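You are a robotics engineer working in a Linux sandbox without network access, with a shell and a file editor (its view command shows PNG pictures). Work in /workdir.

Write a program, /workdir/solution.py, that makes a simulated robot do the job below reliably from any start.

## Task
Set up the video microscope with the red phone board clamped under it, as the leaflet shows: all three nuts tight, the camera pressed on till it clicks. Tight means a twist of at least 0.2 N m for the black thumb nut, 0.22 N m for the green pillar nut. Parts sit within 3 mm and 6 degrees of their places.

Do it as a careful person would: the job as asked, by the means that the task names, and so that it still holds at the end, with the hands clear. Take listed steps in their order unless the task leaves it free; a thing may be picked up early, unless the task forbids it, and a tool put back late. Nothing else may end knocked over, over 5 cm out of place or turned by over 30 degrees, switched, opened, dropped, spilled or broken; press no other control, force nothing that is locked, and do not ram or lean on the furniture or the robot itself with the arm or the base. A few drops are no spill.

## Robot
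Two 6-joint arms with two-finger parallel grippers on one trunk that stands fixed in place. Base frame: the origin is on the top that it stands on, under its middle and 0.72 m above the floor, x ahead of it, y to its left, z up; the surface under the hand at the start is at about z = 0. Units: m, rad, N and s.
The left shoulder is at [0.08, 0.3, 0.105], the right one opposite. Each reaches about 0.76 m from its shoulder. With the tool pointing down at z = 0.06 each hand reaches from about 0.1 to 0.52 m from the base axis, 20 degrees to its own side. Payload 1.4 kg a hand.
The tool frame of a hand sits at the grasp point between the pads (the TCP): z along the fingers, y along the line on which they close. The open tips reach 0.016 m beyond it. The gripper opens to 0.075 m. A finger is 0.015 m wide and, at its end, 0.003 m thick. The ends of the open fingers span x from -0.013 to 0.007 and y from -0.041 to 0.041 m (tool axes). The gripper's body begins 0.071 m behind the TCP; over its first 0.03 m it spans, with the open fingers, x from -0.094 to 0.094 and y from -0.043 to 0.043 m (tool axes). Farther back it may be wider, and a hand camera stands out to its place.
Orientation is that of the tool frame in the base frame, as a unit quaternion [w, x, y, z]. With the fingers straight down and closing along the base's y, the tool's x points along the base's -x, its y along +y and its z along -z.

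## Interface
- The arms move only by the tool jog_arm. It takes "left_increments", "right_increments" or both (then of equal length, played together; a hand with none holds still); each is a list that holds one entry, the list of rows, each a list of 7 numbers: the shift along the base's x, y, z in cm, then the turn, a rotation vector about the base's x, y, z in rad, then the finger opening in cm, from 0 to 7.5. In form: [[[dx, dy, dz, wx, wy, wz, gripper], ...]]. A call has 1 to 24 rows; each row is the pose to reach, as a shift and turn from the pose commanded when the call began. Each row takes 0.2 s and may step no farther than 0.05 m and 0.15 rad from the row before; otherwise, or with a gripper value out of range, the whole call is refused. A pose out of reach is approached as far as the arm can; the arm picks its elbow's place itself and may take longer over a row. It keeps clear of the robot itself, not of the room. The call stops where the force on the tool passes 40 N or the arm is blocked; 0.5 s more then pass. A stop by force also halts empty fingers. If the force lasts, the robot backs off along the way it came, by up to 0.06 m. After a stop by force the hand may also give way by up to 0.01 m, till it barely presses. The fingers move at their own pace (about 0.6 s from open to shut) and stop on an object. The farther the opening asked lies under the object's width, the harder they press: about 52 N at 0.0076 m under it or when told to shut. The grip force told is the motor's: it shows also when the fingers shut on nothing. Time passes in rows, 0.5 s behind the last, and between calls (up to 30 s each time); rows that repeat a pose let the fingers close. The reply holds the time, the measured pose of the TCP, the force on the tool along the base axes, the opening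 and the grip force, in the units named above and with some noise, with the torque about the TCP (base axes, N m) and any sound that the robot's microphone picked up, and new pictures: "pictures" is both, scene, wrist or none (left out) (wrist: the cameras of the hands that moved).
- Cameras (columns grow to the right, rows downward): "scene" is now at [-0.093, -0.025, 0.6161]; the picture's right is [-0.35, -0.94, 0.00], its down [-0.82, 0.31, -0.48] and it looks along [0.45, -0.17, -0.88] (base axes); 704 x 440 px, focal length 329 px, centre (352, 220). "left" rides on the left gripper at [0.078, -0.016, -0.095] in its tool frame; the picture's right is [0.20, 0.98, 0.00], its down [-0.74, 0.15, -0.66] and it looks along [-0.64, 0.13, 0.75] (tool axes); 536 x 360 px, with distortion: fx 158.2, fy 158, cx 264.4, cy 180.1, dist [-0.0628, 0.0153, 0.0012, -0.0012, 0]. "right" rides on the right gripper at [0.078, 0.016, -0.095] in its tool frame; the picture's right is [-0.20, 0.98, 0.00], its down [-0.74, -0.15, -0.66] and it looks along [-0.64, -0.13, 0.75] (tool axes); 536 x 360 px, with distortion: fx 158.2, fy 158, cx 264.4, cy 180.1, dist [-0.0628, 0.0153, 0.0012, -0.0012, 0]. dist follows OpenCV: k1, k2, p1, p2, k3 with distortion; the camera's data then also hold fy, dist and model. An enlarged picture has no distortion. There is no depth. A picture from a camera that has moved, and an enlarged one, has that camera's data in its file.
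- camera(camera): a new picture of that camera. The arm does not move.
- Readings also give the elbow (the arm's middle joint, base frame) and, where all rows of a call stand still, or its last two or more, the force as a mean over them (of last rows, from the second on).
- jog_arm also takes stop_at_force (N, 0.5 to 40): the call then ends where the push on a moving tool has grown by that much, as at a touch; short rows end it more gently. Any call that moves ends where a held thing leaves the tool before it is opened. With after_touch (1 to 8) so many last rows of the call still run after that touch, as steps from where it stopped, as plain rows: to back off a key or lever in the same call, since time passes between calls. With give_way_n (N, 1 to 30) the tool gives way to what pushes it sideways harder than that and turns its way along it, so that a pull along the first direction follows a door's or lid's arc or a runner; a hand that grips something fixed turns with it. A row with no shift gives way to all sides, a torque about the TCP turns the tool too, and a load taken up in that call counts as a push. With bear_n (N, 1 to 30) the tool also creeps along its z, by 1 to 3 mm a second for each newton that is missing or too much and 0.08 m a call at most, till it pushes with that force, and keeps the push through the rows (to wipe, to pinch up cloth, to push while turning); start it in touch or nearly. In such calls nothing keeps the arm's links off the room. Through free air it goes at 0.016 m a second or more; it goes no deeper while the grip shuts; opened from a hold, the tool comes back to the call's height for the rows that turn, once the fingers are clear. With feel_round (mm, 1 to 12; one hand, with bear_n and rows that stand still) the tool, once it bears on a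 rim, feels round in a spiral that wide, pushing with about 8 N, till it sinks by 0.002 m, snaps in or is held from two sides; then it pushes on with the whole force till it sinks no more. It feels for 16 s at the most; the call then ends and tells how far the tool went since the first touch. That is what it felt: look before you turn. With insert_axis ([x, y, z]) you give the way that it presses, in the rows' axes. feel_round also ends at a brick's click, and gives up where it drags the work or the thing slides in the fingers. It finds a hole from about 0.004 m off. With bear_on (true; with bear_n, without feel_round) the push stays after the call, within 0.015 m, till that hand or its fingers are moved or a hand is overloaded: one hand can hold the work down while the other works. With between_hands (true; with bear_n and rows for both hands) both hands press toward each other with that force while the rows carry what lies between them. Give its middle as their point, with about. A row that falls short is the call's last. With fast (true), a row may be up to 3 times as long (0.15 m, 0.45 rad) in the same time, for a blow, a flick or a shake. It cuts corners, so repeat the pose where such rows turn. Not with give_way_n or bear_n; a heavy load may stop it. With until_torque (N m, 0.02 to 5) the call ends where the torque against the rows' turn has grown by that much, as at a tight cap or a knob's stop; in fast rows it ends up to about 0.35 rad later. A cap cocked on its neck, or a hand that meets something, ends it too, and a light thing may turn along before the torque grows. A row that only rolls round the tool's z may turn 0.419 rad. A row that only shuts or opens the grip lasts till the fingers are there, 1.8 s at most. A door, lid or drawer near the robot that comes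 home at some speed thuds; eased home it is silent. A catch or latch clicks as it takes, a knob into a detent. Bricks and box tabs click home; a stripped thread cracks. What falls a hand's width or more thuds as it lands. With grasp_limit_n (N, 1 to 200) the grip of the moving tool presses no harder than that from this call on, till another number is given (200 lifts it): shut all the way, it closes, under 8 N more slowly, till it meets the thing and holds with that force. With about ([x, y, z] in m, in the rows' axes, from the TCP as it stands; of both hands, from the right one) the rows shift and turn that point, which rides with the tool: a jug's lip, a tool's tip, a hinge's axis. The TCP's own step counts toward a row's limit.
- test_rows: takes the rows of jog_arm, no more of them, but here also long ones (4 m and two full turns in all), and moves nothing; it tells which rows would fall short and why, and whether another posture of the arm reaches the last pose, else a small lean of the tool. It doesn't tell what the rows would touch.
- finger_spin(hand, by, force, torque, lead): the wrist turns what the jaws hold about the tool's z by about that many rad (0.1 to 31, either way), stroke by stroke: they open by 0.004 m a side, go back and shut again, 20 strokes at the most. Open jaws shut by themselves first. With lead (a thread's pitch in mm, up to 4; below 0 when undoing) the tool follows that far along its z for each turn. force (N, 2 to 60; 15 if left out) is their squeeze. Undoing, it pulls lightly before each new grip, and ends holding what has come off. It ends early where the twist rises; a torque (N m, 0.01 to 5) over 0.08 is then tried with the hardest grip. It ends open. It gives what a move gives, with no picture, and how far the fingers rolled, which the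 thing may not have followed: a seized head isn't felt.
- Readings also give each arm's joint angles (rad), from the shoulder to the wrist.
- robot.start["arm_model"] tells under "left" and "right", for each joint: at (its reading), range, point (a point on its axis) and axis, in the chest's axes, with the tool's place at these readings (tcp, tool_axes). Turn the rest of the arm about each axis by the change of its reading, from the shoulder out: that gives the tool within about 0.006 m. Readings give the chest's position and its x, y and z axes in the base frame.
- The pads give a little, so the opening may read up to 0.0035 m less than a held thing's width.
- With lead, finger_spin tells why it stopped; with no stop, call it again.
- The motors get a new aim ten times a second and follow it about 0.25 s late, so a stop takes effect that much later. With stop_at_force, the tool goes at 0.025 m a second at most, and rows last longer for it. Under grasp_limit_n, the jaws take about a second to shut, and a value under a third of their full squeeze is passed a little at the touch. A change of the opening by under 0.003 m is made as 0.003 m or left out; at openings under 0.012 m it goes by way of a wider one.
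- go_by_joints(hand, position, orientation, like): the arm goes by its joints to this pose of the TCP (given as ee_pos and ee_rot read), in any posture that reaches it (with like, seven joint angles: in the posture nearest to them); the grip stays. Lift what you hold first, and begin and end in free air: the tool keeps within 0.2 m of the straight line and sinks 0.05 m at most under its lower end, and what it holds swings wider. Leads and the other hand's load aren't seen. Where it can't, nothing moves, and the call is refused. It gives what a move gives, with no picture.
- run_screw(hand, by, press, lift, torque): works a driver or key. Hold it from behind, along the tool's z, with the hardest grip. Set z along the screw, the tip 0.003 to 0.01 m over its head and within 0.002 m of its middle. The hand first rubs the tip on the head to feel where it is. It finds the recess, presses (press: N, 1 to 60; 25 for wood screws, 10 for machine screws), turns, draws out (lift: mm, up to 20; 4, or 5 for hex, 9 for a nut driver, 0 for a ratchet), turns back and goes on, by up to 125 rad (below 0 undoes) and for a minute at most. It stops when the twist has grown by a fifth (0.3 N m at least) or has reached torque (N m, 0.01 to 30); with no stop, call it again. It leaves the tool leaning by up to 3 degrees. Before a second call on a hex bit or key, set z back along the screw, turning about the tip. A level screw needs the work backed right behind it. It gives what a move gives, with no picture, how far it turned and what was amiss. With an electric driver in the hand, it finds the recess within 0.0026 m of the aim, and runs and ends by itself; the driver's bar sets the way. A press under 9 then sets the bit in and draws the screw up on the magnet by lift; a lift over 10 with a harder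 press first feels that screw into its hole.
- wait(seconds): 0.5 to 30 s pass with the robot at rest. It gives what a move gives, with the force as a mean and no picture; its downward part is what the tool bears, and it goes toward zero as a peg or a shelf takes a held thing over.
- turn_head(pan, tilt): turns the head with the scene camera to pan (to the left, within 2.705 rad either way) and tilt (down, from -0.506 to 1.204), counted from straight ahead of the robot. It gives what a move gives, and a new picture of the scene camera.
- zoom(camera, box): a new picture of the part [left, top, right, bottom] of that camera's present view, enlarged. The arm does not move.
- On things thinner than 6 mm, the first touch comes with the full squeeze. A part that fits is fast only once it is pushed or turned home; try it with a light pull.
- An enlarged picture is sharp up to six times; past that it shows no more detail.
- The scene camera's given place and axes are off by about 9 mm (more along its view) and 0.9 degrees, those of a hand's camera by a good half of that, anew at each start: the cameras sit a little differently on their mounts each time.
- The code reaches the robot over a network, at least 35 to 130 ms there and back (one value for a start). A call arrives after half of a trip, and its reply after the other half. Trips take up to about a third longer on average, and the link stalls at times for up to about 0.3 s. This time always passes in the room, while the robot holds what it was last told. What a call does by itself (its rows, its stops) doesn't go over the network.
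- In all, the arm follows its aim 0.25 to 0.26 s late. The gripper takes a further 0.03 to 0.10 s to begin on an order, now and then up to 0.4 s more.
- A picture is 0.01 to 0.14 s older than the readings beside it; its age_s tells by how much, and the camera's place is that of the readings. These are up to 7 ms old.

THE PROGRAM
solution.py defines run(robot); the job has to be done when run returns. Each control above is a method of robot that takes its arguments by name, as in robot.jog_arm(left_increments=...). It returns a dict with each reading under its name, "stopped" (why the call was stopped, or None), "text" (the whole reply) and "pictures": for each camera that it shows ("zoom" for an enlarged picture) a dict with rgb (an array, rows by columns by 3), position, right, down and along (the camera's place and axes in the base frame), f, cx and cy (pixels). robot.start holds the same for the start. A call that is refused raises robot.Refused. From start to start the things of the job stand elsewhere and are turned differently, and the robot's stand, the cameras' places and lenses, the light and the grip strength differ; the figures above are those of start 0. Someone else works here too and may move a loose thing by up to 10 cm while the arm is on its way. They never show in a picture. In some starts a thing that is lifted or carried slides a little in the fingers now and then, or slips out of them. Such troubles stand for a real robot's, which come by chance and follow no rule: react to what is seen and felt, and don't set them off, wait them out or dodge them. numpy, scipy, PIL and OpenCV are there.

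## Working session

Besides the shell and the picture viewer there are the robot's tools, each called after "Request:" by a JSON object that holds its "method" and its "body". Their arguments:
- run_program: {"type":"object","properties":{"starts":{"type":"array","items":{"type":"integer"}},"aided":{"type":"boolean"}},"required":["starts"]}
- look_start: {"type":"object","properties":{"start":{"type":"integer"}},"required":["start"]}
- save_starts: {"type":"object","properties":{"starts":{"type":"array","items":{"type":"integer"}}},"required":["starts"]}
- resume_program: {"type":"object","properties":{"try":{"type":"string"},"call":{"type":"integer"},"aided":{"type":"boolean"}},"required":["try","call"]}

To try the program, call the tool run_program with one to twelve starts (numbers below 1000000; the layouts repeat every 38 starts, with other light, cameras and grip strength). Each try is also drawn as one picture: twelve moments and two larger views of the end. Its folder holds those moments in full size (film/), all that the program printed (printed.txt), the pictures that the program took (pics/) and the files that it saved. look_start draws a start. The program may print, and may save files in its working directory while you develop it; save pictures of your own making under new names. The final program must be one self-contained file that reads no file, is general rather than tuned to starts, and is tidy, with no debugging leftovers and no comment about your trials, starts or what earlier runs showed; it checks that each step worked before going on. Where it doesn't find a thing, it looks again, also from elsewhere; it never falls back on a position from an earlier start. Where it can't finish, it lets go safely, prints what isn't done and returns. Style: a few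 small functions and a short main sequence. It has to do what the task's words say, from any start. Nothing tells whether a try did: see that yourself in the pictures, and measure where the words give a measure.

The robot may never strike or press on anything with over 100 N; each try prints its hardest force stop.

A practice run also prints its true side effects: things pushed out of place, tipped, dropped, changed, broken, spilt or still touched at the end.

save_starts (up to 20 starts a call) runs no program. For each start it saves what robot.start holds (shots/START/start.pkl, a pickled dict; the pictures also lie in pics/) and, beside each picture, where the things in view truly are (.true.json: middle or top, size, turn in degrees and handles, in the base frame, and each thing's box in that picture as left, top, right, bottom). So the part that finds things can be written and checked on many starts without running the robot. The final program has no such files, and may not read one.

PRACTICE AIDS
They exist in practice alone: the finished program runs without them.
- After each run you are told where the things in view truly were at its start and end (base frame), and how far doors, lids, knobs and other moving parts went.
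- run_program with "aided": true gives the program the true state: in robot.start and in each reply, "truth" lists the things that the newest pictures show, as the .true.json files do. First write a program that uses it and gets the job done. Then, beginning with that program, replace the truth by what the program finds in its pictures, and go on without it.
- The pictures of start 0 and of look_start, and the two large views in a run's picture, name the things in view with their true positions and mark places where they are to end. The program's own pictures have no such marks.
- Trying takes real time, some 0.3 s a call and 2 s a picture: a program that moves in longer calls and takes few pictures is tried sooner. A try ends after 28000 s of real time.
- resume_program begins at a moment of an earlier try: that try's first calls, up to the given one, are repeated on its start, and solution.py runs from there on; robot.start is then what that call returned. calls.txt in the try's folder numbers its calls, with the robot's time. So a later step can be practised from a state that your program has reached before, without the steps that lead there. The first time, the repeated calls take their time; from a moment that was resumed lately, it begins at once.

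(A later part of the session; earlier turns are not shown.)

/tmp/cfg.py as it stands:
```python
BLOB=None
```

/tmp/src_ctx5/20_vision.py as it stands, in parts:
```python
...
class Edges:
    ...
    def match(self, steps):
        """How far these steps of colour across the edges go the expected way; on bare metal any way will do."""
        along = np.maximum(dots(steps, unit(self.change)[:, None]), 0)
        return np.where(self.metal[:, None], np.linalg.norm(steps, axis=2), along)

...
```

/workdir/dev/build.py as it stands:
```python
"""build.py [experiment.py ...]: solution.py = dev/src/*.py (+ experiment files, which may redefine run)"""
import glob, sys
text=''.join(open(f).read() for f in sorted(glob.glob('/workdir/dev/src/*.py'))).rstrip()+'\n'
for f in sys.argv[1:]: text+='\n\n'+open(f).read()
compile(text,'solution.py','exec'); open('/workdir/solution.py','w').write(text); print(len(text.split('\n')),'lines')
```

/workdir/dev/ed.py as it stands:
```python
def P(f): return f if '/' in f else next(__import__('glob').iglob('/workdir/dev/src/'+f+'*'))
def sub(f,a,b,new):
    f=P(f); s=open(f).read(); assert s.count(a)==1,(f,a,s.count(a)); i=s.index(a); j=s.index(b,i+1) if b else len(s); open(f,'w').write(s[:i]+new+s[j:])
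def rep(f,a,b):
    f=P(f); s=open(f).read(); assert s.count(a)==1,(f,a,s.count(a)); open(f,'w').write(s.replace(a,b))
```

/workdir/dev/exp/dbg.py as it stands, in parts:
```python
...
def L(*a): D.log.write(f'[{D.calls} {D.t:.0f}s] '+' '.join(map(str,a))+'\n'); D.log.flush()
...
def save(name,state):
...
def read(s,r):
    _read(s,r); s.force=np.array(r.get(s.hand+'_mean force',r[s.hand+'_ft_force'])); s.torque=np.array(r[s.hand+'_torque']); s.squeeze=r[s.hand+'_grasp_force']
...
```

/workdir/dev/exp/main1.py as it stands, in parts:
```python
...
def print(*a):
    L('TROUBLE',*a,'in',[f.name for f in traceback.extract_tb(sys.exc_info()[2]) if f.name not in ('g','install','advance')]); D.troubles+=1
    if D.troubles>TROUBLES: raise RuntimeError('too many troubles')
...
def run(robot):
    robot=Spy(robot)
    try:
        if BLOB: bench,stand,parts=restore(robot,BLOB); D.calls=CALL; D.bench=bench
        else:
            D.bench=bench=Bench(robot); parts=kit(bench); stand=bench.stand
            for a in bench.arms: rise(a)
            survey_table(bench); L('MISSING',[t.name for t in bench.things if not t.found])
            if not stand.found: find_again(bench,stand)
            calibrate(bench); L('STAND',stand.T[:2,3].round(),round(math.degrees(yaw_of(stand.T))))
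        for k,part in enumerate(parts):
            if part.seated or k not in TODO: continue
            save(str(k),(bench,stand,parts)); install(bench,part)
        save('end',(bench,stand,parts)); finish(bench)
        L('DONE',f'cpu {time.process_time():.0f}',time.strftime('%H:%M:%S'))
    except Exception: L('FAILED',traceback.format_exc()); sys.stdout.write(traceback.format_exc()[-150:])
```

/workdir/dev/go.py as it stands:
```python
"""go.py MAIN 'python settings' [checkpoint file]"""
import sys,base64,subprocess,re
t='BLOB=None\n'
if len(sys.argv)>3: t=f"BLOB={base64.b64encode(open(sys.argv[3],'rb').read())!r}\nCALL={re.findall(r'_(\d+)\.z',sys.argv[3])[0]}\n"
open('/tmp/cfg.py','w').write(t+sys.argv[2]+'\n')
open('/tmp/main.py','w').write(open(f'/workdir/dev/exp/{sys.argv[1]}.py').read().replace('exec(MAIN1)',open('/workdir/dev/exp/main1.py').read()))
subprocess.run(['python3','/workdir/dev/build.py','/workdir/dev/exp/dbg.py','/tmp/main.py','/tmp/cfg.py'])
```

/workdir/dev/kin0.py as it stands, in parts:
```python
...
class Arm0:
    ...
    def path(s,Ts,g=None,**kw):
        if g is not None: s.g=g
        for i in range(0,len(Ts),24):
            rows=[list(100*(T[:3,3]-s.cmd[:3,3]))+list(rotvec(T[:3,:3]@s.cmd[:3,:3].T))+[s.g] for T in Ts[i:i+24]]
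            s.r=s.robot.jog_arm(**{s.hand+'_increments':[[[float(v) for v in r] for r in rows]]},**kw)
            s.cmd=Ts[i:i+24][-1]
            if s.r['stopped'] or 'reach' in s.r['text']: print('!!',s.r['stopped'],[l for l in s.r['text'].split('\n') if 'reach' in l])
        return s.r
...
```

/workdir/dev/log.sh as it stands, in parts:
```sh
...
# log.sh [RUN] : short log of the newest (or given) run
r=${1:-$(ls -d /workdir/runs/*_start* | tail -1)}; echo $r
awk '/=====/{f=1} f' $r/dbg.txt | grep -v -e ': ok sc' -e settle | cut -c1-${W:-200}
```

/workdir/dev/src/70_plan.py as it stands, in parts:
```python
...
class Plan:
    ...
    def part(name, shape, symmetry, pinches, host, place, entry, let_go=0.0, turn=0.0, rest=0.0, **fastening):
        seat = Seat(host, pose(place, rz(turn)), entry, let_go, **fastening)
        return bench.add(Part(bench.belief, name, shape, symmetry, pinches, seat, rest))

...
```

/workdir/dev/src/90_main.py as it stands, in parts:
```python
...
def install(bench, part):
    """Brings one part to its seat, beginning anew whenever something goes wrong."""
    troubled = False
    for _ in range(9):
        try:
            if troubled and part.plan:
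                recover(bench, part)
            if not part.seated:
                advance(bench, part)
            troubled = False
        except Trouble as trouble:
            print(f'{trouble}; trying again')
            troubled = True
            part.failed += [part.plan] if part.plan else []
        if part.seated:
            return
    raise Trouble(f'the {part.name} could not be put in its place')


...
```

View /workdir/start0/pics/000_scene.png

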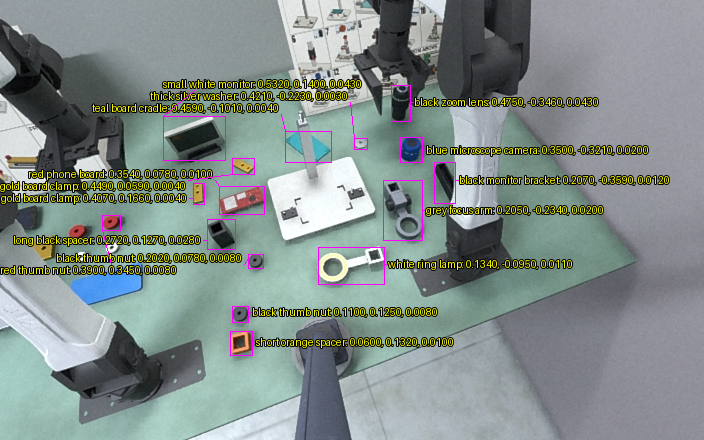

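```bash
cd /workdir; cat > dev/sum.py <<'EOF'
"""sum.py [RUNNUMBER] [starts...] : compact summary of a batch"""
import sys,glob,re,os
n=sys.argv[1] if len(sys.argv)>1 else sorted(glob.glob('/workdir/runs/*_start*'))[-1].split('/')[-1][:3]
for d in sorted(glob.glob(f'/workdir/runs/{int(n):03d}_start*'),key=lambda d:int(d.split('start')[-1])):
    if sys.argv[2:] and d.split('start')[-1] not in sys.argv[2:]: continue
    if not os.path.exists(d+'/dbg.txt'): print(d,'no log'); continue
    out=[]; taps=0; t0=0
    short=lambda s:next((k for k in ('cradle','board','clamp','thumb','green','washer','long','orange','lamp','focus','bracket','lens','camera','monitor') if k in s),s)[:5]
    for l in open(d+'/dbg.txt'):
        m=re.match(r'\[(\d+) (\d+)s\] +(.*)',l)
        if not m:
            if out and out[-1].startswith('FAILED'): out[-1]='FAILED '+l.strip()[:150] if l.strip() else out[-1]
            continue
        c,t,s=int(m[1]),int(m[2]),m[3]
        if s.startswith('====='):
            g=re.match(r'===== (.*) (left|right) pinch (\d+) tilt (-?\d+) drop (\d+) sweep (\d+) cost ([\d.]+) (\S*)',s)
            out.append(f"\n  {short(g[1])}@{c} {g[2][0]}{g[3]}t{g[4]}"+(f'd{g[5]}' if g[5]!='0' else '')+(' '+g[8][:4] if g[8] not in('','from') else '')); taps=0; t0=t
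        elif s.startswith('SINK'): taps+=1
        elif s.startswith('RESULT'):
            g=re.match(r'RESULT .* (True|False) \((\S+) (\S+) (\S+) \| (\S+) (\S+) (\S+)\)(.*)',s); ok=g[1]=='True'
            big=max(abs(float(g[k])) for k in (2,3,4))>1.2
            out.append(('ok' if ok else 'BAD')+(f' taps{taps}' if taps>1 else '')+(f' ({g[2]} {g[3]} {g[4]})' if big or not ok else '')+(g[8] if not ok else ''))
        elif s.startswith('TROUBLE'): out.append(f'!{c} '+s[8:].replace('; trying again','').replace("'",'')[:130])
        elif s.startswith('FAR'): out.append('far'+s.split()[1]+s.split()[2]+s[s.index('('):s.index('|')]+')')
        elif s.startswith('MOVED'): out.append('moved:'+short(s))
        elif s.startswith('TEXT') and 'heard' in s and 'snap' not in s: out.append(f'heard{c}:'+re.search(r'heard:? *([^\']*)',s)[1][:20])
        elif s.startswith(('MISSING','STAND','SEARCH','FOUND','DONE','SKIP')) and s!='MISSING []': out.append(s[:70]+(f' {t}s' if s[0]=='D' else ''))
        elif s.startswith('FAILED'): out.append('FAILED')
    text=' '.join(out)
    text=re.sub(r'\n  (\w+)@\d+ (\S+) ok(?= *(\n|$))',r' |\1 \2',text)
    print(d.split('/')[-1],text)
EOF
python3 - <<'EOF'
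exec(open('/workdir/dev/ed.py').read())
rep('/workdir/dev/exp/main1.py',"            save(str(k),(bench,stand,parts)); install(bench,part)\n","""            save(str(k),(bench,stand,parts))
            try: install(bench,part)
            except Trouble:
                if k in (0,6,7,8,9,10) or any(a.held for a in bench.arms): raise
                L('SKIP',part.name)
""")
EOF
python3 dev/go.py main1 'TODO=range(16); TROUBLES=45'
```

```text
2115 lines
```

Request:
{"method": "run_program", "body": {"starts": [0,3,5,6,8,10], "aided": true}}

```text
start 0: the program ran to its end; ended at 2450 s after 1532 calls; force stops 0; side effects: none; picture: runs/036_start0/film.png
truly, at the start (base frame, m): teal board cradle middle [0.459, -0.101, 0.004], turned -153.0 degrees; red phone board middle [0.354, 0.078, 0.01], turned -87.0 degrees; gold board clamp middle [0.449, 0.059, 0.004], turned -140.0 degrees; gold board clamp middle [0.407, 0.166, 0.004], turned -5.0 degrees; long black spacer middle [0.272, 0.127, 0.028], turned 99.0 degrees; short orange spacer middle [0.06, 0.132, 0.01], turned -96.0 degrees; white ring lamp middle [0.134, -0.095, 0.011], turned 176.0 degrees; grey focus arm middle [0.205, -0.234, 0.02], turned -90.0 degrees; black zoom lens middle [0.475, -0.346, 0.043], turned -148.0 degrees; black monitor bracket middle [0.207, -0.359, 0.012], turned -4.0 degrees; thick silver washer middle [0.421, -0.223, 0.003], turned 121.0 degrees; small white monitor middle [0.532, 0.14, 0.043], turned -81.0 degrees; black thumb nut middle [0.202, 0.078, 0.008], turned -40.0 degrees; black thumb nut middle [0.11, 0.125, 0.008], turned 57.0 degrees; blue microscope camera middle [0.35, -0.321, 0.02], turned -67.0 degrees; red thumb nut middle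 [0.39, 0.345, 0.008], turned -90.0 degrees
truly, at the end (base frame, m): teal board cradle middle [0.278, -0.085, 0.02], turned -90.0 degrees; red phone board middle [0.278, -0.085, 0.023], turned -90.0 degrees; gold board clamp middle [0.277, -0.02, 0.026], turned 90.0 degrees; gold board clamp middle [0.277, -0.15, 0.026], turned -89.0 degrees; white ring lamp middle [0.312, -0.085, 0.082], turned -90.0 degrees; grey focus arm middle [0.313, -0.085, 0.132], turned -90.0 degrees; black zoom lens middle [0.277, -0.084, 0.137], turned -103.0 degrees; black monitor bracket middle [0.36, -0.149, 0.164], turned -91.0 degrees; thick silver washer middle [0.36, -0.085, 0.179], turned 68.0 degrees; small white monitor middle [0.36, -0.169, 0.196], turned -91.0 degrees; black thumb nut middle [0.277, -0.151, 0.038], turned -6.0 degrees; black thumb nut middle [0.277, -0.019, 0.038], turned 51.0 degrees; blue microscope camera middle [0.277, -0.084, 0.19], turned -22.0 degrees; green pillar nut middle [0.36, -0.085, 0.189], turned 115.0 degrees

start 3: the program ran to its end; ended at 1719 s after 1160 calls; force stops 0; side effects: none; picture: runs/036_start3/film.png
truly, at the start (base frame, m): teal board cradle middle [0.152, 0.154, 0.004], turned 60.0 degrees; red phone board middle [0.444, 0.111, 0.01], turned -100.0 degrees; gold board clamp middle [0.163, -0.039, 0.004], turned 15.0 degrees; gold board clamp middle [0.167, 0.038, 0.004], turned -80.0 degrees; long black spacer middle [0.303, 0.232, 0.028], turned -64.0 degrees; short orange spacer middle [0.459, 0.253, 0.01], turned -35.0 degrees; white ring lamp middle [0.312, -0.235, 0.011], turned -90.0 degrees; grey focus arm middle [0.434, -0.439, 0.02], turned 99.0 degrees; black zoom lens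 middle [0.347, -0.317, 0.043], turned 166.0 degrees; black monitor bracket middle [0.218, -0.419, 0.012], turned -51.0 degrees; thick silver washer middle [0.129, -0.245, 0.003], turned -83.0 degrees; small white monitor middle [0.563, 0.016, 0.043], turned -120.0 degrees; black thumb nut middle [0.461, -0.007, 0.008], turned -79.0 degrees; black thumb nut middle [0.593, -0.09, 0.008], turned -147.0 degrees; blue microscope camera middle [0.473, -0.095, 0.02], turned -22.0 degrees; green pillar nut middle [0.429, -0.314, 0.008], turned -133.0 degrees
truly, at the end (base frame, m): teal board cradle middle [0.276, -0.085, 0.02], turned 90.0 degrees; red phone board middle [0.444, 0.111, 0.01], turned -100.0 degrees; gold board clamp middle [0.277, -0.151, 0.026], turned -90.0 degrees; gold board clamp middle [0.277, -0.019, 0.026], turned 90.0 degrees; white ring lamp middle [0.311, -0.085, 0.081], turned -90.0 degrees; grey focus arm middle [0.313, -0.085, 0.132], turned -90.0 degrees; black zoom lens middle [0.277, -0.085, 0.137], turned -147.0 degrees; black monitor bracket middle [0.36, -0.149, 0.163], turned -90.0 degrees; thick silver washer middle [0.129, -0.245, 0.003], turned -83.0 degrees; small white monitor middle [0.359, -0.171, 0.194], turned -90.0 degrees; black thumb nut middle [0.277, -0.019, 0.038], turned -161.0 degrees; black thumb nut middle [0.593, -0.09, 0.008], turned -147.0 degrees; blue microscope camera middle [0.276, -0.085, 0.19], turned -35.0 degrees; green pillar nut middle [0.374, -0.274, 0.008], turned -134.0 degrees

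start 5: the program ran to its end; ended at 1036 s after 661 calls; force stops 0; side effects: none; picture: runs/036_start5/film.png
truly, at the start (base frame, m): teal board cradle middle [0.151, 0.079, 0.004], turned -55.0 degrees; red phone board middle [0.293, 0.02, 0.01], turned -102.0 degrees; gold board clamp middle [0.339, 0.182, 0.004], turned 18.0 degrees; gold board clamp middle [0.268, 0.16, 0.004], turned 65.0 degrees; long black spacer middle [0.364, -0.037, 0.028], turned -120.0 degrees; short orange spacer middle [-0.014, -0.19, 0.01], turned -55.0 degrees; white ring lamp middle [0.284, -0.355, 0.011], turned -93.0 degrees; grey focus arm middle [0.107, -0.444, 0.02], turned -66.0 degrees; black zoom lens middle [0.239, -0.494, 0.043], turned -62.0 degrees; black monitor bracket middle [0.046, -0.559, 0.012], turned -177.0 degrees; thick silver washer middle [0.386, -0.229, 0.003], turned -61.0 degrees; small white monitor middle [0.419, 0.057, 0.043], turned -51.0 degrees; black thumb nut middle [0.351, -0.174, 0.008], turned -51.0 degrees; black thumb nut middle [0.003, -0.078, 0.008], turned 157.0 degrees; blue microscope camera middle [0.394, -0.47, 0.02], turned -133.0 degrees; green pillar nut middle [0.28, -0.607, 0.008], turned 27.0 degrees
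truly, at the end (base frame, m): teal board cradle middle [0.177, -0.185, 0.02], turned -90.0 degrees; red phone board middle [0.176, -0.186, 0.024], turned -90.0 degrees; gold board clamp middle [0.177, -0.251, 0.028], turned -90.0 degrees; long black spacer middle [0.26, -0.185, 0.044], turned 180.0 degrees; short orange spacer middle [-0.014, -0.19, 0.01], turned -55.0 degrees; white ring lamp middle [0.211, -0.185, 0.081], turned -90.0 degrees; grey focus arm middle [0.107, -0.444, 0.02], turned -66.0 degrees; black zoom lens middle [0.239, -0.494, 0.043], turned -62.0 degrees; black monitor bracket middle [0.046, -0.559, 0.012], turned -177.0 degrees; thick silver washer middle [0.386, -0.229, 0.003], turned -61.0 degrees; small white monitor middle [0.419, 0.057, 0.043], turned -51.0 degrees; black thumb nut middle [0.003, -0.078, 0.008], turned 157.0 degrees; blue microscope camera middle [0.394, -0.47, 0.02], turned -133.0 degrees; green pillar nut middle [0.28, -0.607, 0.008], turned 27.0 degrees; microscope base middle [0.202, -0.185, 0.099], turned -90.0 degrees; phone board rest middle [0.293, 0.02, 0.004], turned -102.0 degrees
7, in install
    raise Trouble(f'the {part.name} could not be put in its place')
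<run_path>.Trouble: the orange spacer could not be put in its place

start 6: the program ran to its end; ended at 2509 s after 1371 calls; force stops 1, the hardest at 40 N; side effects: mi stand tipped; mi base was pushed out of place; picture: runs/036_start6/film.png
truly, at the start (base frame, m): teal board cradle middle [0.45, -0.11, 0.004], turned 111.0 degrees; red phone board middle [0.397, 0.106, 0.01], turned -98.0 degrees; gold board clamp middle [0.282, 0.254, 0.004], turned 11.0 degrees; gold board clamp middle [0.667, 0.079, 0.004], turned -62.0 degrees; long black spacer middle [0.491, 0.193, 0.028], turned -161.0 degrees; short orange spacer middle [0.416, 0.248, 0.01], turned -81.0 degrees; white ring lamp middle [0.312, -0.235, 0.011], turned -90.0 degrees; grey focus arm middle [0.339, -0.346, 0.02], turned 25.0 degrees; black zoom lens middle [0.477, -0.471, 0.043], turned 1.0 degrees; black monitor bracket middle [0.181, -0.476, 0.012], turned 22.0 degrees; thick silver washer middle [0.422, -0.014, 0.003], turned -108.0 degrees; small white monitor middle [0.515, 0.068, 0.043], turned -106.0 degrees; black thumb nut middle [0.287, 0.197, 0.008], turned 168.0 degrees; black thumb nut middle [0.585, 0.113, 0.008], turned -118.0 degrees; blue microscope camera middle [0.443, -0.3, 0.02], turned -179.0 degrees; green pillar nut middle [0.432, -0.234, 0.008], turned 138.0 degrees
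truly, at the end (base frame, m): teal board cradle middle [0.417, -0.113, 0.02], turned -64.0 degrees; red phone board middle [0.417, -0.113, 0.023], turned -64.0 degrees; gold board clamp middle [0.389, -0.054, 0.026], turned 116.0 degrees; gold board clamp middle [0.668, 0.079, 0.004], turned -64.0 degrees; long black spacer middle [0.491, -0.077, 0.043], turned -154.0 degrees; short orange spacer middle [0.492, -0.077, 0.103], turned -154.0 degrees; white ring lamp middle [0.447, -0.098, 0.082], turned -64.0 degrees; grey focus arm middle [0.449, -0.098, 0.133], turned -63.0 degrees; black zoom lens middle [0.417, -0.114, 0.138], turned -14.0 degrees; black monitor bracket middle [0.52, -0.134, 0.165], turned -63.0 degrees; thick silver washer middle [0.491, -0.077, 0.179], turned -123.0 degrees; small white monitor middle [0.601, 0.042, 0.015], turned -113.0 degrees; black thumb nut middle [0.388, -0.054, 0.038], turned 110.0 degrees; black thumb nut middle [0.585, 0.112, 0.008], turned -118.0 degrees; blue microscope camera middle [0.237, -0.318, 0.02], turned -2.0 degrees; green pillar nut middle [0.491, -0.077, 0.189], turned 154.0 degrees

start 8: the program ran to its end; ended at 1839 s after 1243 calls; force stops 0; side effects: none; picture: runs/036_start8/film.png
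truly, at the start (base frame, m): teal board cradle middle [0.435, -0.022, 0.004], turned 82.0 degrees; red phone board middle [0.343, 0.107, 0.01], turned -93.0 degrees; gold board clamp middle [0.611, 0.158, 0.004], turned 170.0 degrees; gold board clamp middle [0.208, 0.109, 0.004], turned -48.0 degrees; long black spacer middle [0.41, 0.082, 0.028], turned 127.0 degrees; short orange spacer middle [0.492, -0.187, 0.01], turned -159.0 degrees; white ring lamp middle [0.363, -0.239, 0.011], turned -87.0 degrees; grey focus arm middle [0.285, -0.318, 0.02], turned -87.0 degrees; black zoom lens middle [0.526, -0.073, 0.043], turned 147.0 degrees; black monitor bracket middle [0.327, -0.43, 0.012], turned -169.0 degrees; thick silver washer middle [0.603, 0.092, 0.003], turned 43.0 degrees; small white monitor middle [0.534, 0.098, 0.043], turned -95.0 degrees; black thumb nut middle [0.14, 0.152, 0.008], turned 176.0 degrees; black thumb nut middle [0.384, 0.23, 0.008], turned 109.0 degrees; blue microscope camera middle [0.412, -0.347, 0.02], turned -76.0 degrees; green pillar nut middle [0.423, -0.146, 0.008], turned 108.0 degrees
truly, at the end (base frame, m): teal board cradle middle [0.278, -0.085, 0.02], turned 90.0 degrees; red phone board middle [0.278, -0.086, 0.024], turned -89.0 degrees; gold board clamp middle [0.611, 0.158, 0.004], turned 170.0 degrees; gold board clamp middle [0.277, -0.019, 0.026], turned 90.0 degrees; long black spacer middle [0.36, -0.085, 0.044], turned 90.0 degrees; short orange spacer middle [0.36, -0.085, 0.103], turned -180.0 degrees; white ring lamp middle [0.312, -0.085, 0.081], turned -90.0 degrees; grey focus arm middle [0.313, -0.085, 0.132], turned -90.0 degrees; black zoom lens middle [0.277, -0.085, 0.137], turned 162.0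 degrees; black monitor bracket middle [0.36, -0.149, 0.163], turned -90.0 degrees; thick silver washer middle [0.603, 0.092, 0.003], turned 43.0 degrees; small white monitor middle [0.36, -0.171, 0.194], turned -90.0 degrees; black thumb nut middle [0.277, -0.151, 0.038], turned -155.0 degrees; black thumb nut middle [0.24, -0.042, 0.026], turned 154.0 degrees; blue microscope camera middle [0.276, -0.085, 0.19], turned -15.0 degrees; green pillar nut middle [0.423, -0.146, 0.008], turned 108.0 degrees

start 10: the program ran to its end; ended at 2425 s after 1576 calls; force stops 0; side effects: none; picture: runs/036_start10/film.png
truly, at the start (base frame, m): teal board cradle middle [0.124, -0.083, 0.004], turned -55.0 degrees; red phone board middle [0.301, 0.088, 0.01], turned -110.0 degrees; gold board clamp middle [0.31, 0.25, 0.004], turned 97.0 degrees; gold board clamp middle [0.525, 0.274, 0.004], turned -93.0 degrees; long black spacer middle [0.374, 0.258, 0.028], turned 119.0 degrees; short orange spacer middle [0.438, 0.059, 0.01], turned 114.0 degrees; white ring lamp middle [0.389, -0.423, 0.011], turned -170.0 degrees; grey focus arm middle [0.243, -0.358, 0.02], turned 8.0 degrees; black zoom lens middle [0.223, -0.247, 0.043], turned 47.0 degrees; black monitor bracket middle [0.222, -0.5, 0.012], turned 6.0 degrees; thick silver washer middle [0.434, -0.066, 0.003], turned -150.0 degrees; small white monitor middle [0.564, 0.08, 0.043], turned -102.0 degrees; black thumb nut middle [0.391, 0.164, 0.008], turned -117.0 degrees; black thumb nut middle [0.066, 0.108, 0.008], turned 4.0 degrees; blue microscope camera middle [0.601, -0.025, 0.02], turned 167.0 degrees; green pillar nut middle [0.429, -0.13, 0.008], turned -37.0 degrees
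truly, at the end (base frame, m): teal board cradle middle [0.277, -0.086, 0.02], turned -90.0 degrees; red phone board middle [0.301, 0.088, 0.01], turned -110.0 degrees; gold board clamp middle [0.278, -0.019, 0.026], turned 90.0 degrees; gold board clamp middle [0.277, -0.151, 0.026], turned -90.0 degrees; long black spacer middle [0.36, -0.085, 0.043], turned 89.0 degrees; short orange spacer middle [0.36, -0.085, 0.103], turned 90.0 degrees; white ring lamp middle [0.311, -0.086, 0.082], turned -90.0 degrees; grey focus arm middle [0.313, -0.085, 0.132], turned -90.0 degrees; black zoom lens middle [0.277, -0.085, 0.137], turned 61.0 degrees; black monitor bracket middle [0.36, -0.149, 0.164], turned -90.0 degrees; thick silver washer middle [0.361, -0.085, 0.179], turned -169.0 degrees; small white monitor middle [0.564, 0.08, 0.043], turned -102.0 degrees; black thumb nut middle [0.257, -0.155, 0.028], turned -93.0 degrees; black thumb nut middle [0.277, -0.019, 0.038], turned 9.0 degrees; blue microscope camera middle [0.601, -0.025, 0.02], turned 167.0 degrees; green pillar nut middle [0.36, -0.085, 0.189], turned 174.0 degrees
```

```bash
cd /workdir; python3 dev/sum.py
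```

```text
036_start0 moved:board moved:thumb STAND [276. -88.] 0  |cradl r0t20  |board l0t30 
  clamp@121 l0t20 ok taps8 
  clamp@209 l0t20 moved:board !211 the right gold clamp is not where it was in [fetch] SEARCH right gold clamp FOUND right gold clamp [424. 106.  -0.] views 1  |clamp r1t30 
  thumb@254 r0t0 ok taps12  |thumb r0t30 
  long@516 l0t60d24 !721 the long spacer does not go down in [deliver, lower] moved:long ok taps24 
  lamp@727 l2t40 ok taps4 
  orang@789 r0t40d24 moved:orang ok 
  focus@830 r0t0 STOP 
  focus@848 r0t40 !861 the focus arm slipped out of the fingers in [deliver, carry, travel, swing, swing, send] SEARCH focus arm FOUND focus arm [151. -17.  -0.] views 4  |focus r0t40 
  brack@923 r1t-30 ok taps2 
  washe@967 r0t0 STOP  |washe l0t40 
  green@1022 r0t40 !1028 a pose was out of reach in [fetch, settle, settle, send] 
  green@1029 r0t40 !1033 a pose was out of reach in [fetch, settle, settle, send] 
  green@1034 r0t20 !1170 the green nut slipped out of the fingers in [deliver, screw_down, send, send] BAD (-0.8 -0.5 -0.5) TRUE [181. 196.]  |green l0t50  |lens r0t40  |camer r0t20 
  monit@1274 l1t60 far#523l(14.9 2.1 -2.4 ) !1277 the monitor is not where it was in [fetch] 
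  monit@1278 l0t60 !1286 the fingers did not shut on the monitor in [fetch, take_hold] 
  monit@1287 l4t50 far#526l(-6.9 -9.7 -1.5 ) !1289 the monitor is not where it was in [fetch] 
  monit@1290 l1t60 !1292 the monitor is not where it was in [fetch] SEARCH monitor FOUND monitor [530. 140.   4.] views 2 
  monit@1301 l0t60 far#538s(-1.6 -1.9 -4.4 ) far#545s(-1.2 -1.7 5.0 ) far#559s(-0.0 -4.7 10.5 ) far#566s(-0.4 -2.4 6.6 ) far#570s(-1.5 0.6 6.0 ) BAD taps9 (-1.8 0.6 1.7) TRUE [157. 235.] 
  monit@1395 l0t60 far#571l(20.2 -25.0 -3.4 ) !1397 the monitor is not where it was in [fetch] 
  monit@1398 l4t60 !1400 the monitor is not where it was in [fetch] SEARCH monitor !1464 the monitor is not to be found in [find_again, find_again] SEARCH monitor !1531 the monitor is not to be found in [find_again, find_again] SKIP monitor DONE cpu 300 03:55:06 2450s
036_start3 moved:board moved:thumb MISSING ['blue camera'] STAND [276. -81.] 1 
  cradl@53 l0t10 ok taps3 !98 no hand can take the red phone board as it lies in [choose, choose] !98 no hand can take the red phone board as it lies in [choose, choose] !98 no hand can take the red phone board as it lies in [choose, choose] !98 no hand can take the red phone board as it lies in [choose, choose] !98 no hand can take the red phone board as it lies in [choose, choose] !98 no hand can take the red phone board as it lies in [choose, choose] !98 no hand can take the red phone board as it lies in [choose, choose] !98 no hand can take the red phone board as it lies in [choose, choose] !98 no hand can take the red phone board as it lies in [choose, choose] SKIP red phone board 
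  clamp@98 l1t-10 !270 the left gold clamp does not go down in [deliver, lower] moved:board 
  clamp@281 l0t0 moved:board ok taps3  |clamp r1t30 
  thumb@370 l0t30 !551 the left thumb nut does not go down in [deliver, lower] 
  thumb@561 l0t0 ok taps4 
  thumb@686 r0t50 !690 the right thumb nut is not where it was in [fetch] SEARCH right thumb nut FOUND right thumb nut [594. -75.  -0.] views 1 
  thumb@694 r0t50 !696 the right thumb nut is not where it was in [fetch] SEARCH right thumb nut FOUND right thumb nut [595. -75.  -0.] views 1 !700 no hand can take the right thumb nut as it lies in [choose, choose] !701 no hand can take the right thumb nut as it lies in [choose, choose] !702 no hand can take the right thumb nut as it lies in [choose, choose] !703 no hand can take the right thumb nut as it lies in [choose, choose] !704 no hand can take the right thumb nut as it lies in [choose, choose] !705 no hand can take the right thumb nut as it lies in [choose, choose] !706 no hand can take the right thumb nut as it lies in [choose, choose] SKIP right thumb nut 
  long@706 r0t60d24 moved:long ok taps3 
  lamp@769 l1t40 ok taps3 
  orang@827 l0t40d24 moved:orang ok 
  focus@866 r0t0 STOP  |focus r0t40 
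  brack@923 r1t0 STOP 
  brack@942 l0t40 far#421s(-0.1 1.7 2.5 ) ok !980 no hand can take the washer as it lies in [choose, choose] !980 no hand can take the washer as it lies in [choose, choose] !980 no hand can take the washer as it lies in [choose, choose] !980 no hand can take the washer as it lies in [choose, choose] !980 no hand can take the washer as it lies in [choose, choose] !980 no hand can take the washer as it lies in [choose, choose] !980 no hand can take the washer as it lies in [choose, choose] !980 no hand can take the washer as it lies in [choose, choose] !980 no hand can take the washer as it lies in [choose, choose] SKIP washer 
  green@980 r0t0 STOP moved:green !983 the green nut is not where it was in [fetch] SEARCH green nut FOUND green nut [ 376. -266.    0.] views 2 !992 no hand can take the green nut as it lies in [choose, choose] !993 no hand can take the green nut as it lies in [choose, choose] !994 no hand can take the green nut as it lies in [choose, choose] !995 no hand can take the green nut as it lies in [choose, choose] !996 no hand can take the green nut as it lies in [choose, choose] !997 no hand can take the green nut as it lies in [choose, choose] !998 no hand can take the green nut as it lies in [choose, choose] !999 no hand can take the green nut as it lies in [choose, choose] SKIP green nut 
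  lens@999 r0t40 ok taps2 SEARCH blue camera FOUND blue camera [474. -87.  -0.] views 1 
  camer@1048 r0t20 far#469r(-0.1 -0.5 -24.2 ) ok 
  monit@1095 r5t40 STOP 
  monit@1114 l0t60 ok taps2 DONE cpu 185 03:39:22 1719s
036_start5 moved:board moved:thumb moved:thumb MISSING ['focus arm', 'monitor bracket'] STAND [ 181. -174.] 2  |cradl r0t0 
  board@80 l0t30 ok taps11 (-0.6 -1.4 0.8) 
  clamp@174 l1t30 far#99l(-20.1 5.3 -0.3 ) !177 the left gold clamp is not where it was in [fetch] 
  clamp@178 l0t0 STOP 
  clamp@195 r0t0 far#108s(1.2 -2.0 10.7 ) !205 the left gold clamp has slid too far in the fingers in [deliver, carry, allow_for_slide] far#111r(-0.0 -0.0 -2.9 ) moved:board  |clamp r0t0 
  clamp@249 l0t0 STOP far#138l(-22.9 3.7 -0.3 ) !253 the right gold clamp is not where it was in [fetch] 
  clamp@254 l0t0 STOP 
  clamp@271 r0t0 ok (-0.1 -0.3 1.5) 
  thumb@308 r0t0 ok !409 no hand can take the right thumb nut as it lies in [choose, choose] !409 no hand can take the right thumb nut as it lies in [choose, choose] !409 no hand can take the right thumb nut as it lies in [choose, choose] !409 no hand can take the right thumb nut as it lies in [choose, choose] !409 no hand can take the right thumb nut as it lies in [choose, choose] !409 no hand can take the right thumb nut as it lies in [choose, choose] !409 no hand can take the right thumb nut as it lies in [choose, choose] !409 no hand can take the right thumb nut as it lies in [choose, choose] !409 no hand can take the right thumb nut as it lies in [choose, choose] SKIP right thumb nut 
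  long@409 l0t60d24 !581 the long spacer does not go down in [deliver, lower] moved:long heard583:thud ok taps24 
  lamp@587 r0t30d48 moved:lamp ok 
  orang@626 r0t20d36 !631 a pose was out of reach in [fetch, settle, settle, send] 
  orang@632 r0t20d36 !636 a pose was out of reach in [fetch, settle, settle, send] 
  orang@637 l0t20 STOP !642 The left arm was held up: a pose was out of reach in [swing, swing, send] !644 The left arm was held up: a pose was out of reach in [swing, swing, send] !646 The left arm was held up: a pose was out of reach in [swing, swing, send] !646 the left arm does not get through in [fetch, travel, swing] 
  orang@647 l0t40 STOP !651 stopped in row 11 (left hand): the arm was blocked (hand on the robots body); the commanded pose is now the measured one in [fetch !653 stopped in row 3 (left hand): the arm was blocked; the commanded pose is now the measured one in [recover, grip, grip, send] !655 stopped in row 3 (left hand): the arm was blocked; the commanded pose is now the measured one in [recover, grip, grip, send] !657 stopped in row 3 (left hand): the arm was blocked; the commanded pose is now the measured one in [recover, grip, grip, send] !659 stopped in row 3 (left hand): the arm was blocked; the commanded pose is now the measured one in [recover, grip, grip, send] !661 stopped in row 3 (left hand): the arm was blocked; the commanded pose is now the measured one in [recover, grip, grip, send] FAILED <run_path>.Trouble: the orange spacer could not be put in its place
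036_start6 moved:board moved:thumb MISSING ['right thumb nut'] STAND [277. -84.] 0  |cradl r0t10  |board r0t30 
  clamp@119 l1t30 ok !155 no hand can take the right gold clamp as it lies in [choose, choose] !155 no hand can take the right gold clamp as it lies in [choose, choose] !155 no hand can take the right gold clamp as it lies in [choose, choose] !155 no hand can take the right gold clamp as it lies in [choose, choose] !155 no hand can take the right gold clamp as it lies in [choose, choose] !155 no hand can take the right gold clamp as it lies in [choose, choose] !155 no hand can take the right gold clamp as it lies in [choose, choose] !155 no hand can take the right gold clamp as it lies in [choose, choose] !155 no hand can take the right gold clamp as it lies in [choose, choose] SKIP right gold clamp 
  thumb@155 l0t0 ok SEARCH right thumb nut FOUND right thumb nut [586. 110.  -0.] views 5 !283 no hand can take the right thumb nut as it lies in [choose, choose] !283 no hand can take the right thumb nut as it lies in [choose, choose] !283 no hand can take the right thumb nut as it lies in [choose, choose] !283 no hand can take the right thumb nut as it lies in [choose, choose] !283 no hand can take the right thumb nut as it lies in [choose, choose] !283 no hand can take the right thumb nut as it lies in [choose, choose] !283 no hand can take the right thumb nut as it lies in [choose, choose] !283 no hand can take the right thumb nut as it lies in [choose, choose] !283 no hand can take the right thumb nut as it lies in [choose, choose] SKIP right thumb nut 
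  long@283 l0t60d24 !462 the long spacer does not go down in [deliver, lower] moved:long heard464:thud ok taps24 
  lamp@468 r0t30d48 moved:lamp ok 
  orang@506 l0t40d24 moved:orang ok 
  focus@543 r0t0 STOP  |focus r0t40 
  brack@603 r0t-30 far#249r(-5.8 9.4 1.9 ) moved:brack far#250r(-1.8 9.4 -0.3 ) !608 the monitor bracket is not where it was in [fetch] 
  brack@609 r0t0 STOP far#251r(-27.4 8.1 -3.3 ) !612 the monitor bracket is not where it was in [fetch] 
  brack@613 r0t30 !623 the monitor bracket cannot be held over its place in [deliver, carry] 
  brack@634 r1t0 STOP 
  brack@652 l0t40 moved:brack ok  |washe l0t40 
  green@721 r0t40 !724 the green nut is not where it was in [fetch] SEARCH green nut FOUND green nut [ 432. -234.    0.] views 2  |green r0t40  |lens r0t40  |camer r0t20 
  monit@901 r5t40 STOP moved:cradl moved:board moved:board moved:long moved:orang moved:lamp moved:focus moved:lens moved:brack moved:washe moved:monit moved:thumb moved:camer moved:green moved:MOVED moved:monit !903 The right arm was held up: stopped in row 21 (right hand): the arm was blocked; the commanded pose is now the measured one in [swi !905 The right arm was held up: stopped in row 8 (right hand): the arm was blocked; the commanded pose is now the measured one in [swin moved:brack !907 The right arm was held up: stopped in row 8 (right hand): the arm was blocked; the commanded pose is now the measured one in [swin !907 the right arm does not get through in [fetch, travel, swing] 
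  monit@908 r2t40 STOP moved:cradl moved:board moved:board moved:long moved:orang moved:lamp moved:focus moved:lens moved:brack moved:washe moved:thumb moved:camer moved:green moved:monit heard909:pop !910 The right arm was held up: stopped in row 15 (right hand): the force on the tool passed its limit at 40 N (the readings are from a moved:camer !912 the monitor is not where it was in [fetch] SEARCH monitor moved:cradl moved:board moved:board moved:long moved:orang moved:lamp moved:focus moved:lens moved:brack moved:washe moved:thumb moved:camer moved:green moved:camer heard945:thud, thud moved:MOVED moved:thumb moved:MOVED !976 the monitor is not to be found in [find_again, find_again] SEARCH monitor !1042 the monitor is not to be found in [find_again, find_again] SEARCH monitor !1108 the monitor is not to be found in [find_again, find_again] SEARCH monitor !1177 the monitor is not to be found in [find_again, find_again] SEARCH monitor !1240 the monitor is not to be found in [find_again, find_again] SEARCH monitor !1305 the monitor is not to be found in [find_again, find_again] SEARCH monitor !1369 the monitor is not to be found in [find_again, find_again] SKIP monitor DONE cpu 516 03:58:05 2509s
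036_start8 moved:board moved:thumb MISSING ['right gold clamp', 'washer'] STAND [276. -81.] 1  |cradl r0t10  |board l0t30 
  clamp@125 r0t0 moved:board moved:board !130 the left gold clamp is not where it was in [fetch] SEARCH left gold clamp FOUND left gold clamp [261.  53.   0.] views 1 
  clamp@134 r0t10 ok taps2 SEARCH right gold clamp FOUND right gold clamp [606. 163.  -0.] views 5 !209 no hand can take the right gold clamp as it lies in [choose, choose] !209 no hand can take the right gold clamp as it lies in [choose, choose] !209 no hand can take the right gold clamp as it lies in [choose, choose] !209 no hand can take the right gold clamp as it lies in [choose, choose] !209 no hand can take the right gold clamp as it lies in [choose, choose] !209 no hand can take the right gold clamp as it lies in [choose, choose] !209 no hand can take the right gold clamp as it lies in [choose, choose] !209 no hand can take the right gold clamp as it lies in [choose, choose] !209 no hand can take the right gold clamp as it lies in [choose, choose] SKIP right gold clamp 
  thumb@209 l0t30 !401 the left thumb nut does not go down in [deliver, lower] moved:thumb BAD taps24 (-1.4 -0.1 -2.4) 
  thumb@419 r0t0 !422 the left thumb nut is not where it was in [fetch] far#255r(-7.7 -0.6 -10.2 ) BAD (-6.9 -0.5 -10.9) 
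  thumb@432 l0t0 !436 the left thumb nut is not where it was in [fetch] far#276l(1.2 -3.0 -9.8 ) BAD (1.2 -2.1 -9.3) 
  thumb@452 l0t50 !454 the left thumb nut is not where it was in [fetch] far#281l(9.7 -7.2 16.0 ) BAD (9.4 -5.9 16.2) 
  thumb@458 r0t40 !461 the left thumb nut is not where it was in [fetch] BAD (-0.6 0.7 0.4) 
  thumb@465 r0t20 !467 the left thumb nut is not where it was in [fetch] far#307r(-2.9 5.5 -12.1 ) BAD (-3.0 5.3 -11.8) 
  thumb@484 l0t0 !487 the left thumb nut is not where it was in [fetch] BAD (-0.0 -0.0 0.0) SEARCH left thumb nut !573 the left thumb nut is not to be found in [find_again, find_again] BAD (-0.0 -0.0 0.0) SEARCH left thumb nut !657 the left thumb nut is not to be found in [find_again, find_again] SKIP left thumb nut  |thumb r0t30 
  long@735 l0t60d24 !909 the long spacer does not go down in [deliver, lower] moved:long heard911:thud ok taps24 
  lamp@915 r0t30d48 moved:lamp ok 
  orang@953 r0t40d24 far#456s(-2.4 -1.9 0.8 ) moved:orang ok  |focus r0t40 
  brack@1028 r1t50 far#489r(2.5 -0.4 -3.0 ) far#492s(-5.0 -4.2 -5.5 ) ok (1.5 0.3 -1.0) SEARCH washer FOUND washer [603. 103.  -0.] views 6 !1095 no hand can take the washer as it lies in [choose, choose] !1095 no hand can take the washer as it lies in [choose, choose] !1095 no hand can take the washer as it lies in [choose, choose] !1095 no hand can take the washer as it lies in [choose, choose] !1095 no hand can take the washer as it lies in [choose, choose] !1095 no hand can take the washer as it lies in [choose, choose] !1095 no hand can take the washer as it lies in [choose, choose] !1095 no hand can take the washer as it lies in [choose, choose] !1095 no hand can take the washer as it lies in [choose, choose] SKIP washer !1095 no hand can take the green nut as it lies in [choose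, choose] !1095 no hand can take the green nut as it lies in [choose, choose] !1095 no hand can take the green nut as it lies in [choose, choose] !1095 no hand can take the green nut as it lies in [choose, choose] !1095 no hand can take the green nut as it lies in [choose, choose] !1095 no hand can take the green nut as it lies in [choose, choose] !1095 no hand can take the green nut as it lies in [choose, choose] !1095 no hand can take the green nut as it lies in [choose, choose] !1095 no hand can take the green nut as it lies in [choose, choose] SKIP green nut  |lens r0t40  |camer r0t20 
  monit@1177 l0t60 far#583s(2.0 0.8 2.6 ) ok taps5 DONE cpu 258 03:41:33 1839s
036_start10 moved:board moved:thumb STAND [275. -90.] -1 
  cradl@54 l0t10 ok taps3 (0.0 -0.4 1.8) !109 no hand can take the red phone board as it lies in [choose, choose] !109 no hand can take the red phone board as it lies in [choose, choose] !109 no hand can take the red phone board as it lies in [choose, choose] !109 no hand can take the red phone board as it lies in [choose, choose] !109 no hand can take the red phone board as it lies in [choose, choose] !109 no hand can take the red phone board as it lies in [choose, choose] !109 no hand can take the red phone board as it lies in [choose, choose] !109 no hand can take the red phone board as it lies in [choose, choose] !109 no hand can take the red phone board as it lies in [choose, choose] SKIP red phone board 
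  clamp@109 l0t0 moved:board !111 the left gold clamp is not where it was in [fetch] SEARCH left gold clamp FOUND left gold clamp [258. 233.  -0.] views 1  |clamp l0t20 
  clamp@149 l1t20 STOP  |clamp r0t0 
  thumb@201 r0t0 ok taps4 
  thumb@328 l0t30 !501 the right thumb nut slipped out of the fingers in [deliver, screw_down, send, send] BAD taps18 (-3.4 0.8 -3.0) TRUE [11. 45.] 
  thumb@512 r0t0 !515 the right thumb nut is not where it was in [fetch] BAD (0.0 -0.0 0.0) TRUE [11. 45.] SEARCH right thumb nut !599 the right thumb nut is not to be found in [find_again, find_again] BAD (0.0 -0.0 0.0) TRUE [11. 45.] SEARCH right thumb nut !680 the right thumb nut is not to be found in [find_again, find_again] BAD (0.0 -0.0 0.0) TRUE [11. 45.] SEARCH right thumb nut !758 the right thumb nut is not to be found in [find_again, find_again] BAD (-0.0 -0.0 0.0) TRUE [11. 45.] SEARCH right thumb nut !844 the right thumb nut is not to be found in [find_again, find_again] BAD (0.0 -0.0 0.0) TRUE [11. 45.] SEARCH right thumb nut !927 the right thumb nut is not to be found in [find_again, find_again] BAD (0.0 -0.0 0.0) TRUE [11. 45.] SEARCH right thumb nut !1010 the right thumb nut is not to be found in [find_again, find_again] BAD (0.4 -1.1 -4.6) TRUE [11. 45.] 
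  thumb@1020 r0t30 !1022 the right thumb nut is not where it was in [fetch] SKIP right thumb nut 
  long@1022 r0t60d24 moved:thumb moved:long ok taps2  |lamp r4t30 
  orang@1123 l0t40d24 moved:orang ok taps13 
  focus@1218 r0t20 STOP 
  focus@1239 r0t40 ok taps3 
  brack@1289 r0t-20 far#467r(-14.3 -1.8 -1.6 ) !1294 the monitor bracket is not where it was in [fetch] 
  brack@1295 r1t-30 far#471s(11.3 1.0 -0.8 ) far#474r(-0.2 11.0 0.4 ) ok taps6  |washe r0t40 
  green@1407 r0t50 !1493 the green nut slipped out of the fingers in [deliver, screw_down, send, send] BAD taps2 (0.7 -0.9 -1.1) TRUE [181. 196.]  |green r0t30 
  lens@1516 l0t40 ok taps3 !1575 no hand can take the blue camera as it lies in [choose, choose] !1575 no hand can take the blue camera as it lies in [choose, choose] !1575 no hand can take the blue camera as it lies in [choose, choose] !1575 no hand can take the blue camera as it lies in [choose, choose] !1575 no hand can take the blue camera as it lies in [choose, choose] !1575 no hand can take the blue camera as it lies in [choose, choose] !1575 no hand can take the blue camera as it lies in [choose, choose] !1575 no hand can take the blue camera as it lies in [choose, choose] !1575 no hand can take the blue camera as it lies in [choose, choose] SKIP blue camera !1575 no hand can take the monitor as it lies in [choose, choose] !1575 no hand can take the monitor as it lies in [choose, choose] !1575 no hand can take the monitor as it lies in [choose, choose] !1575 no hand can take the monitor as it lies in [choose, choose] !1575 no hand can take the monitor as it lies in [choose, choose] !1575 no hand can take the monitor as it lies in [choose, choose] !1575 no hand can take the monitor as it lies in [choose, choose] !1575 no hand can take the monitor as it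 lies in [choose, choose] !1575 no hand can take the monitor as it lies in [choose, choose] SKIP monitor DONE cpu 273 03:49:44 2425s
```

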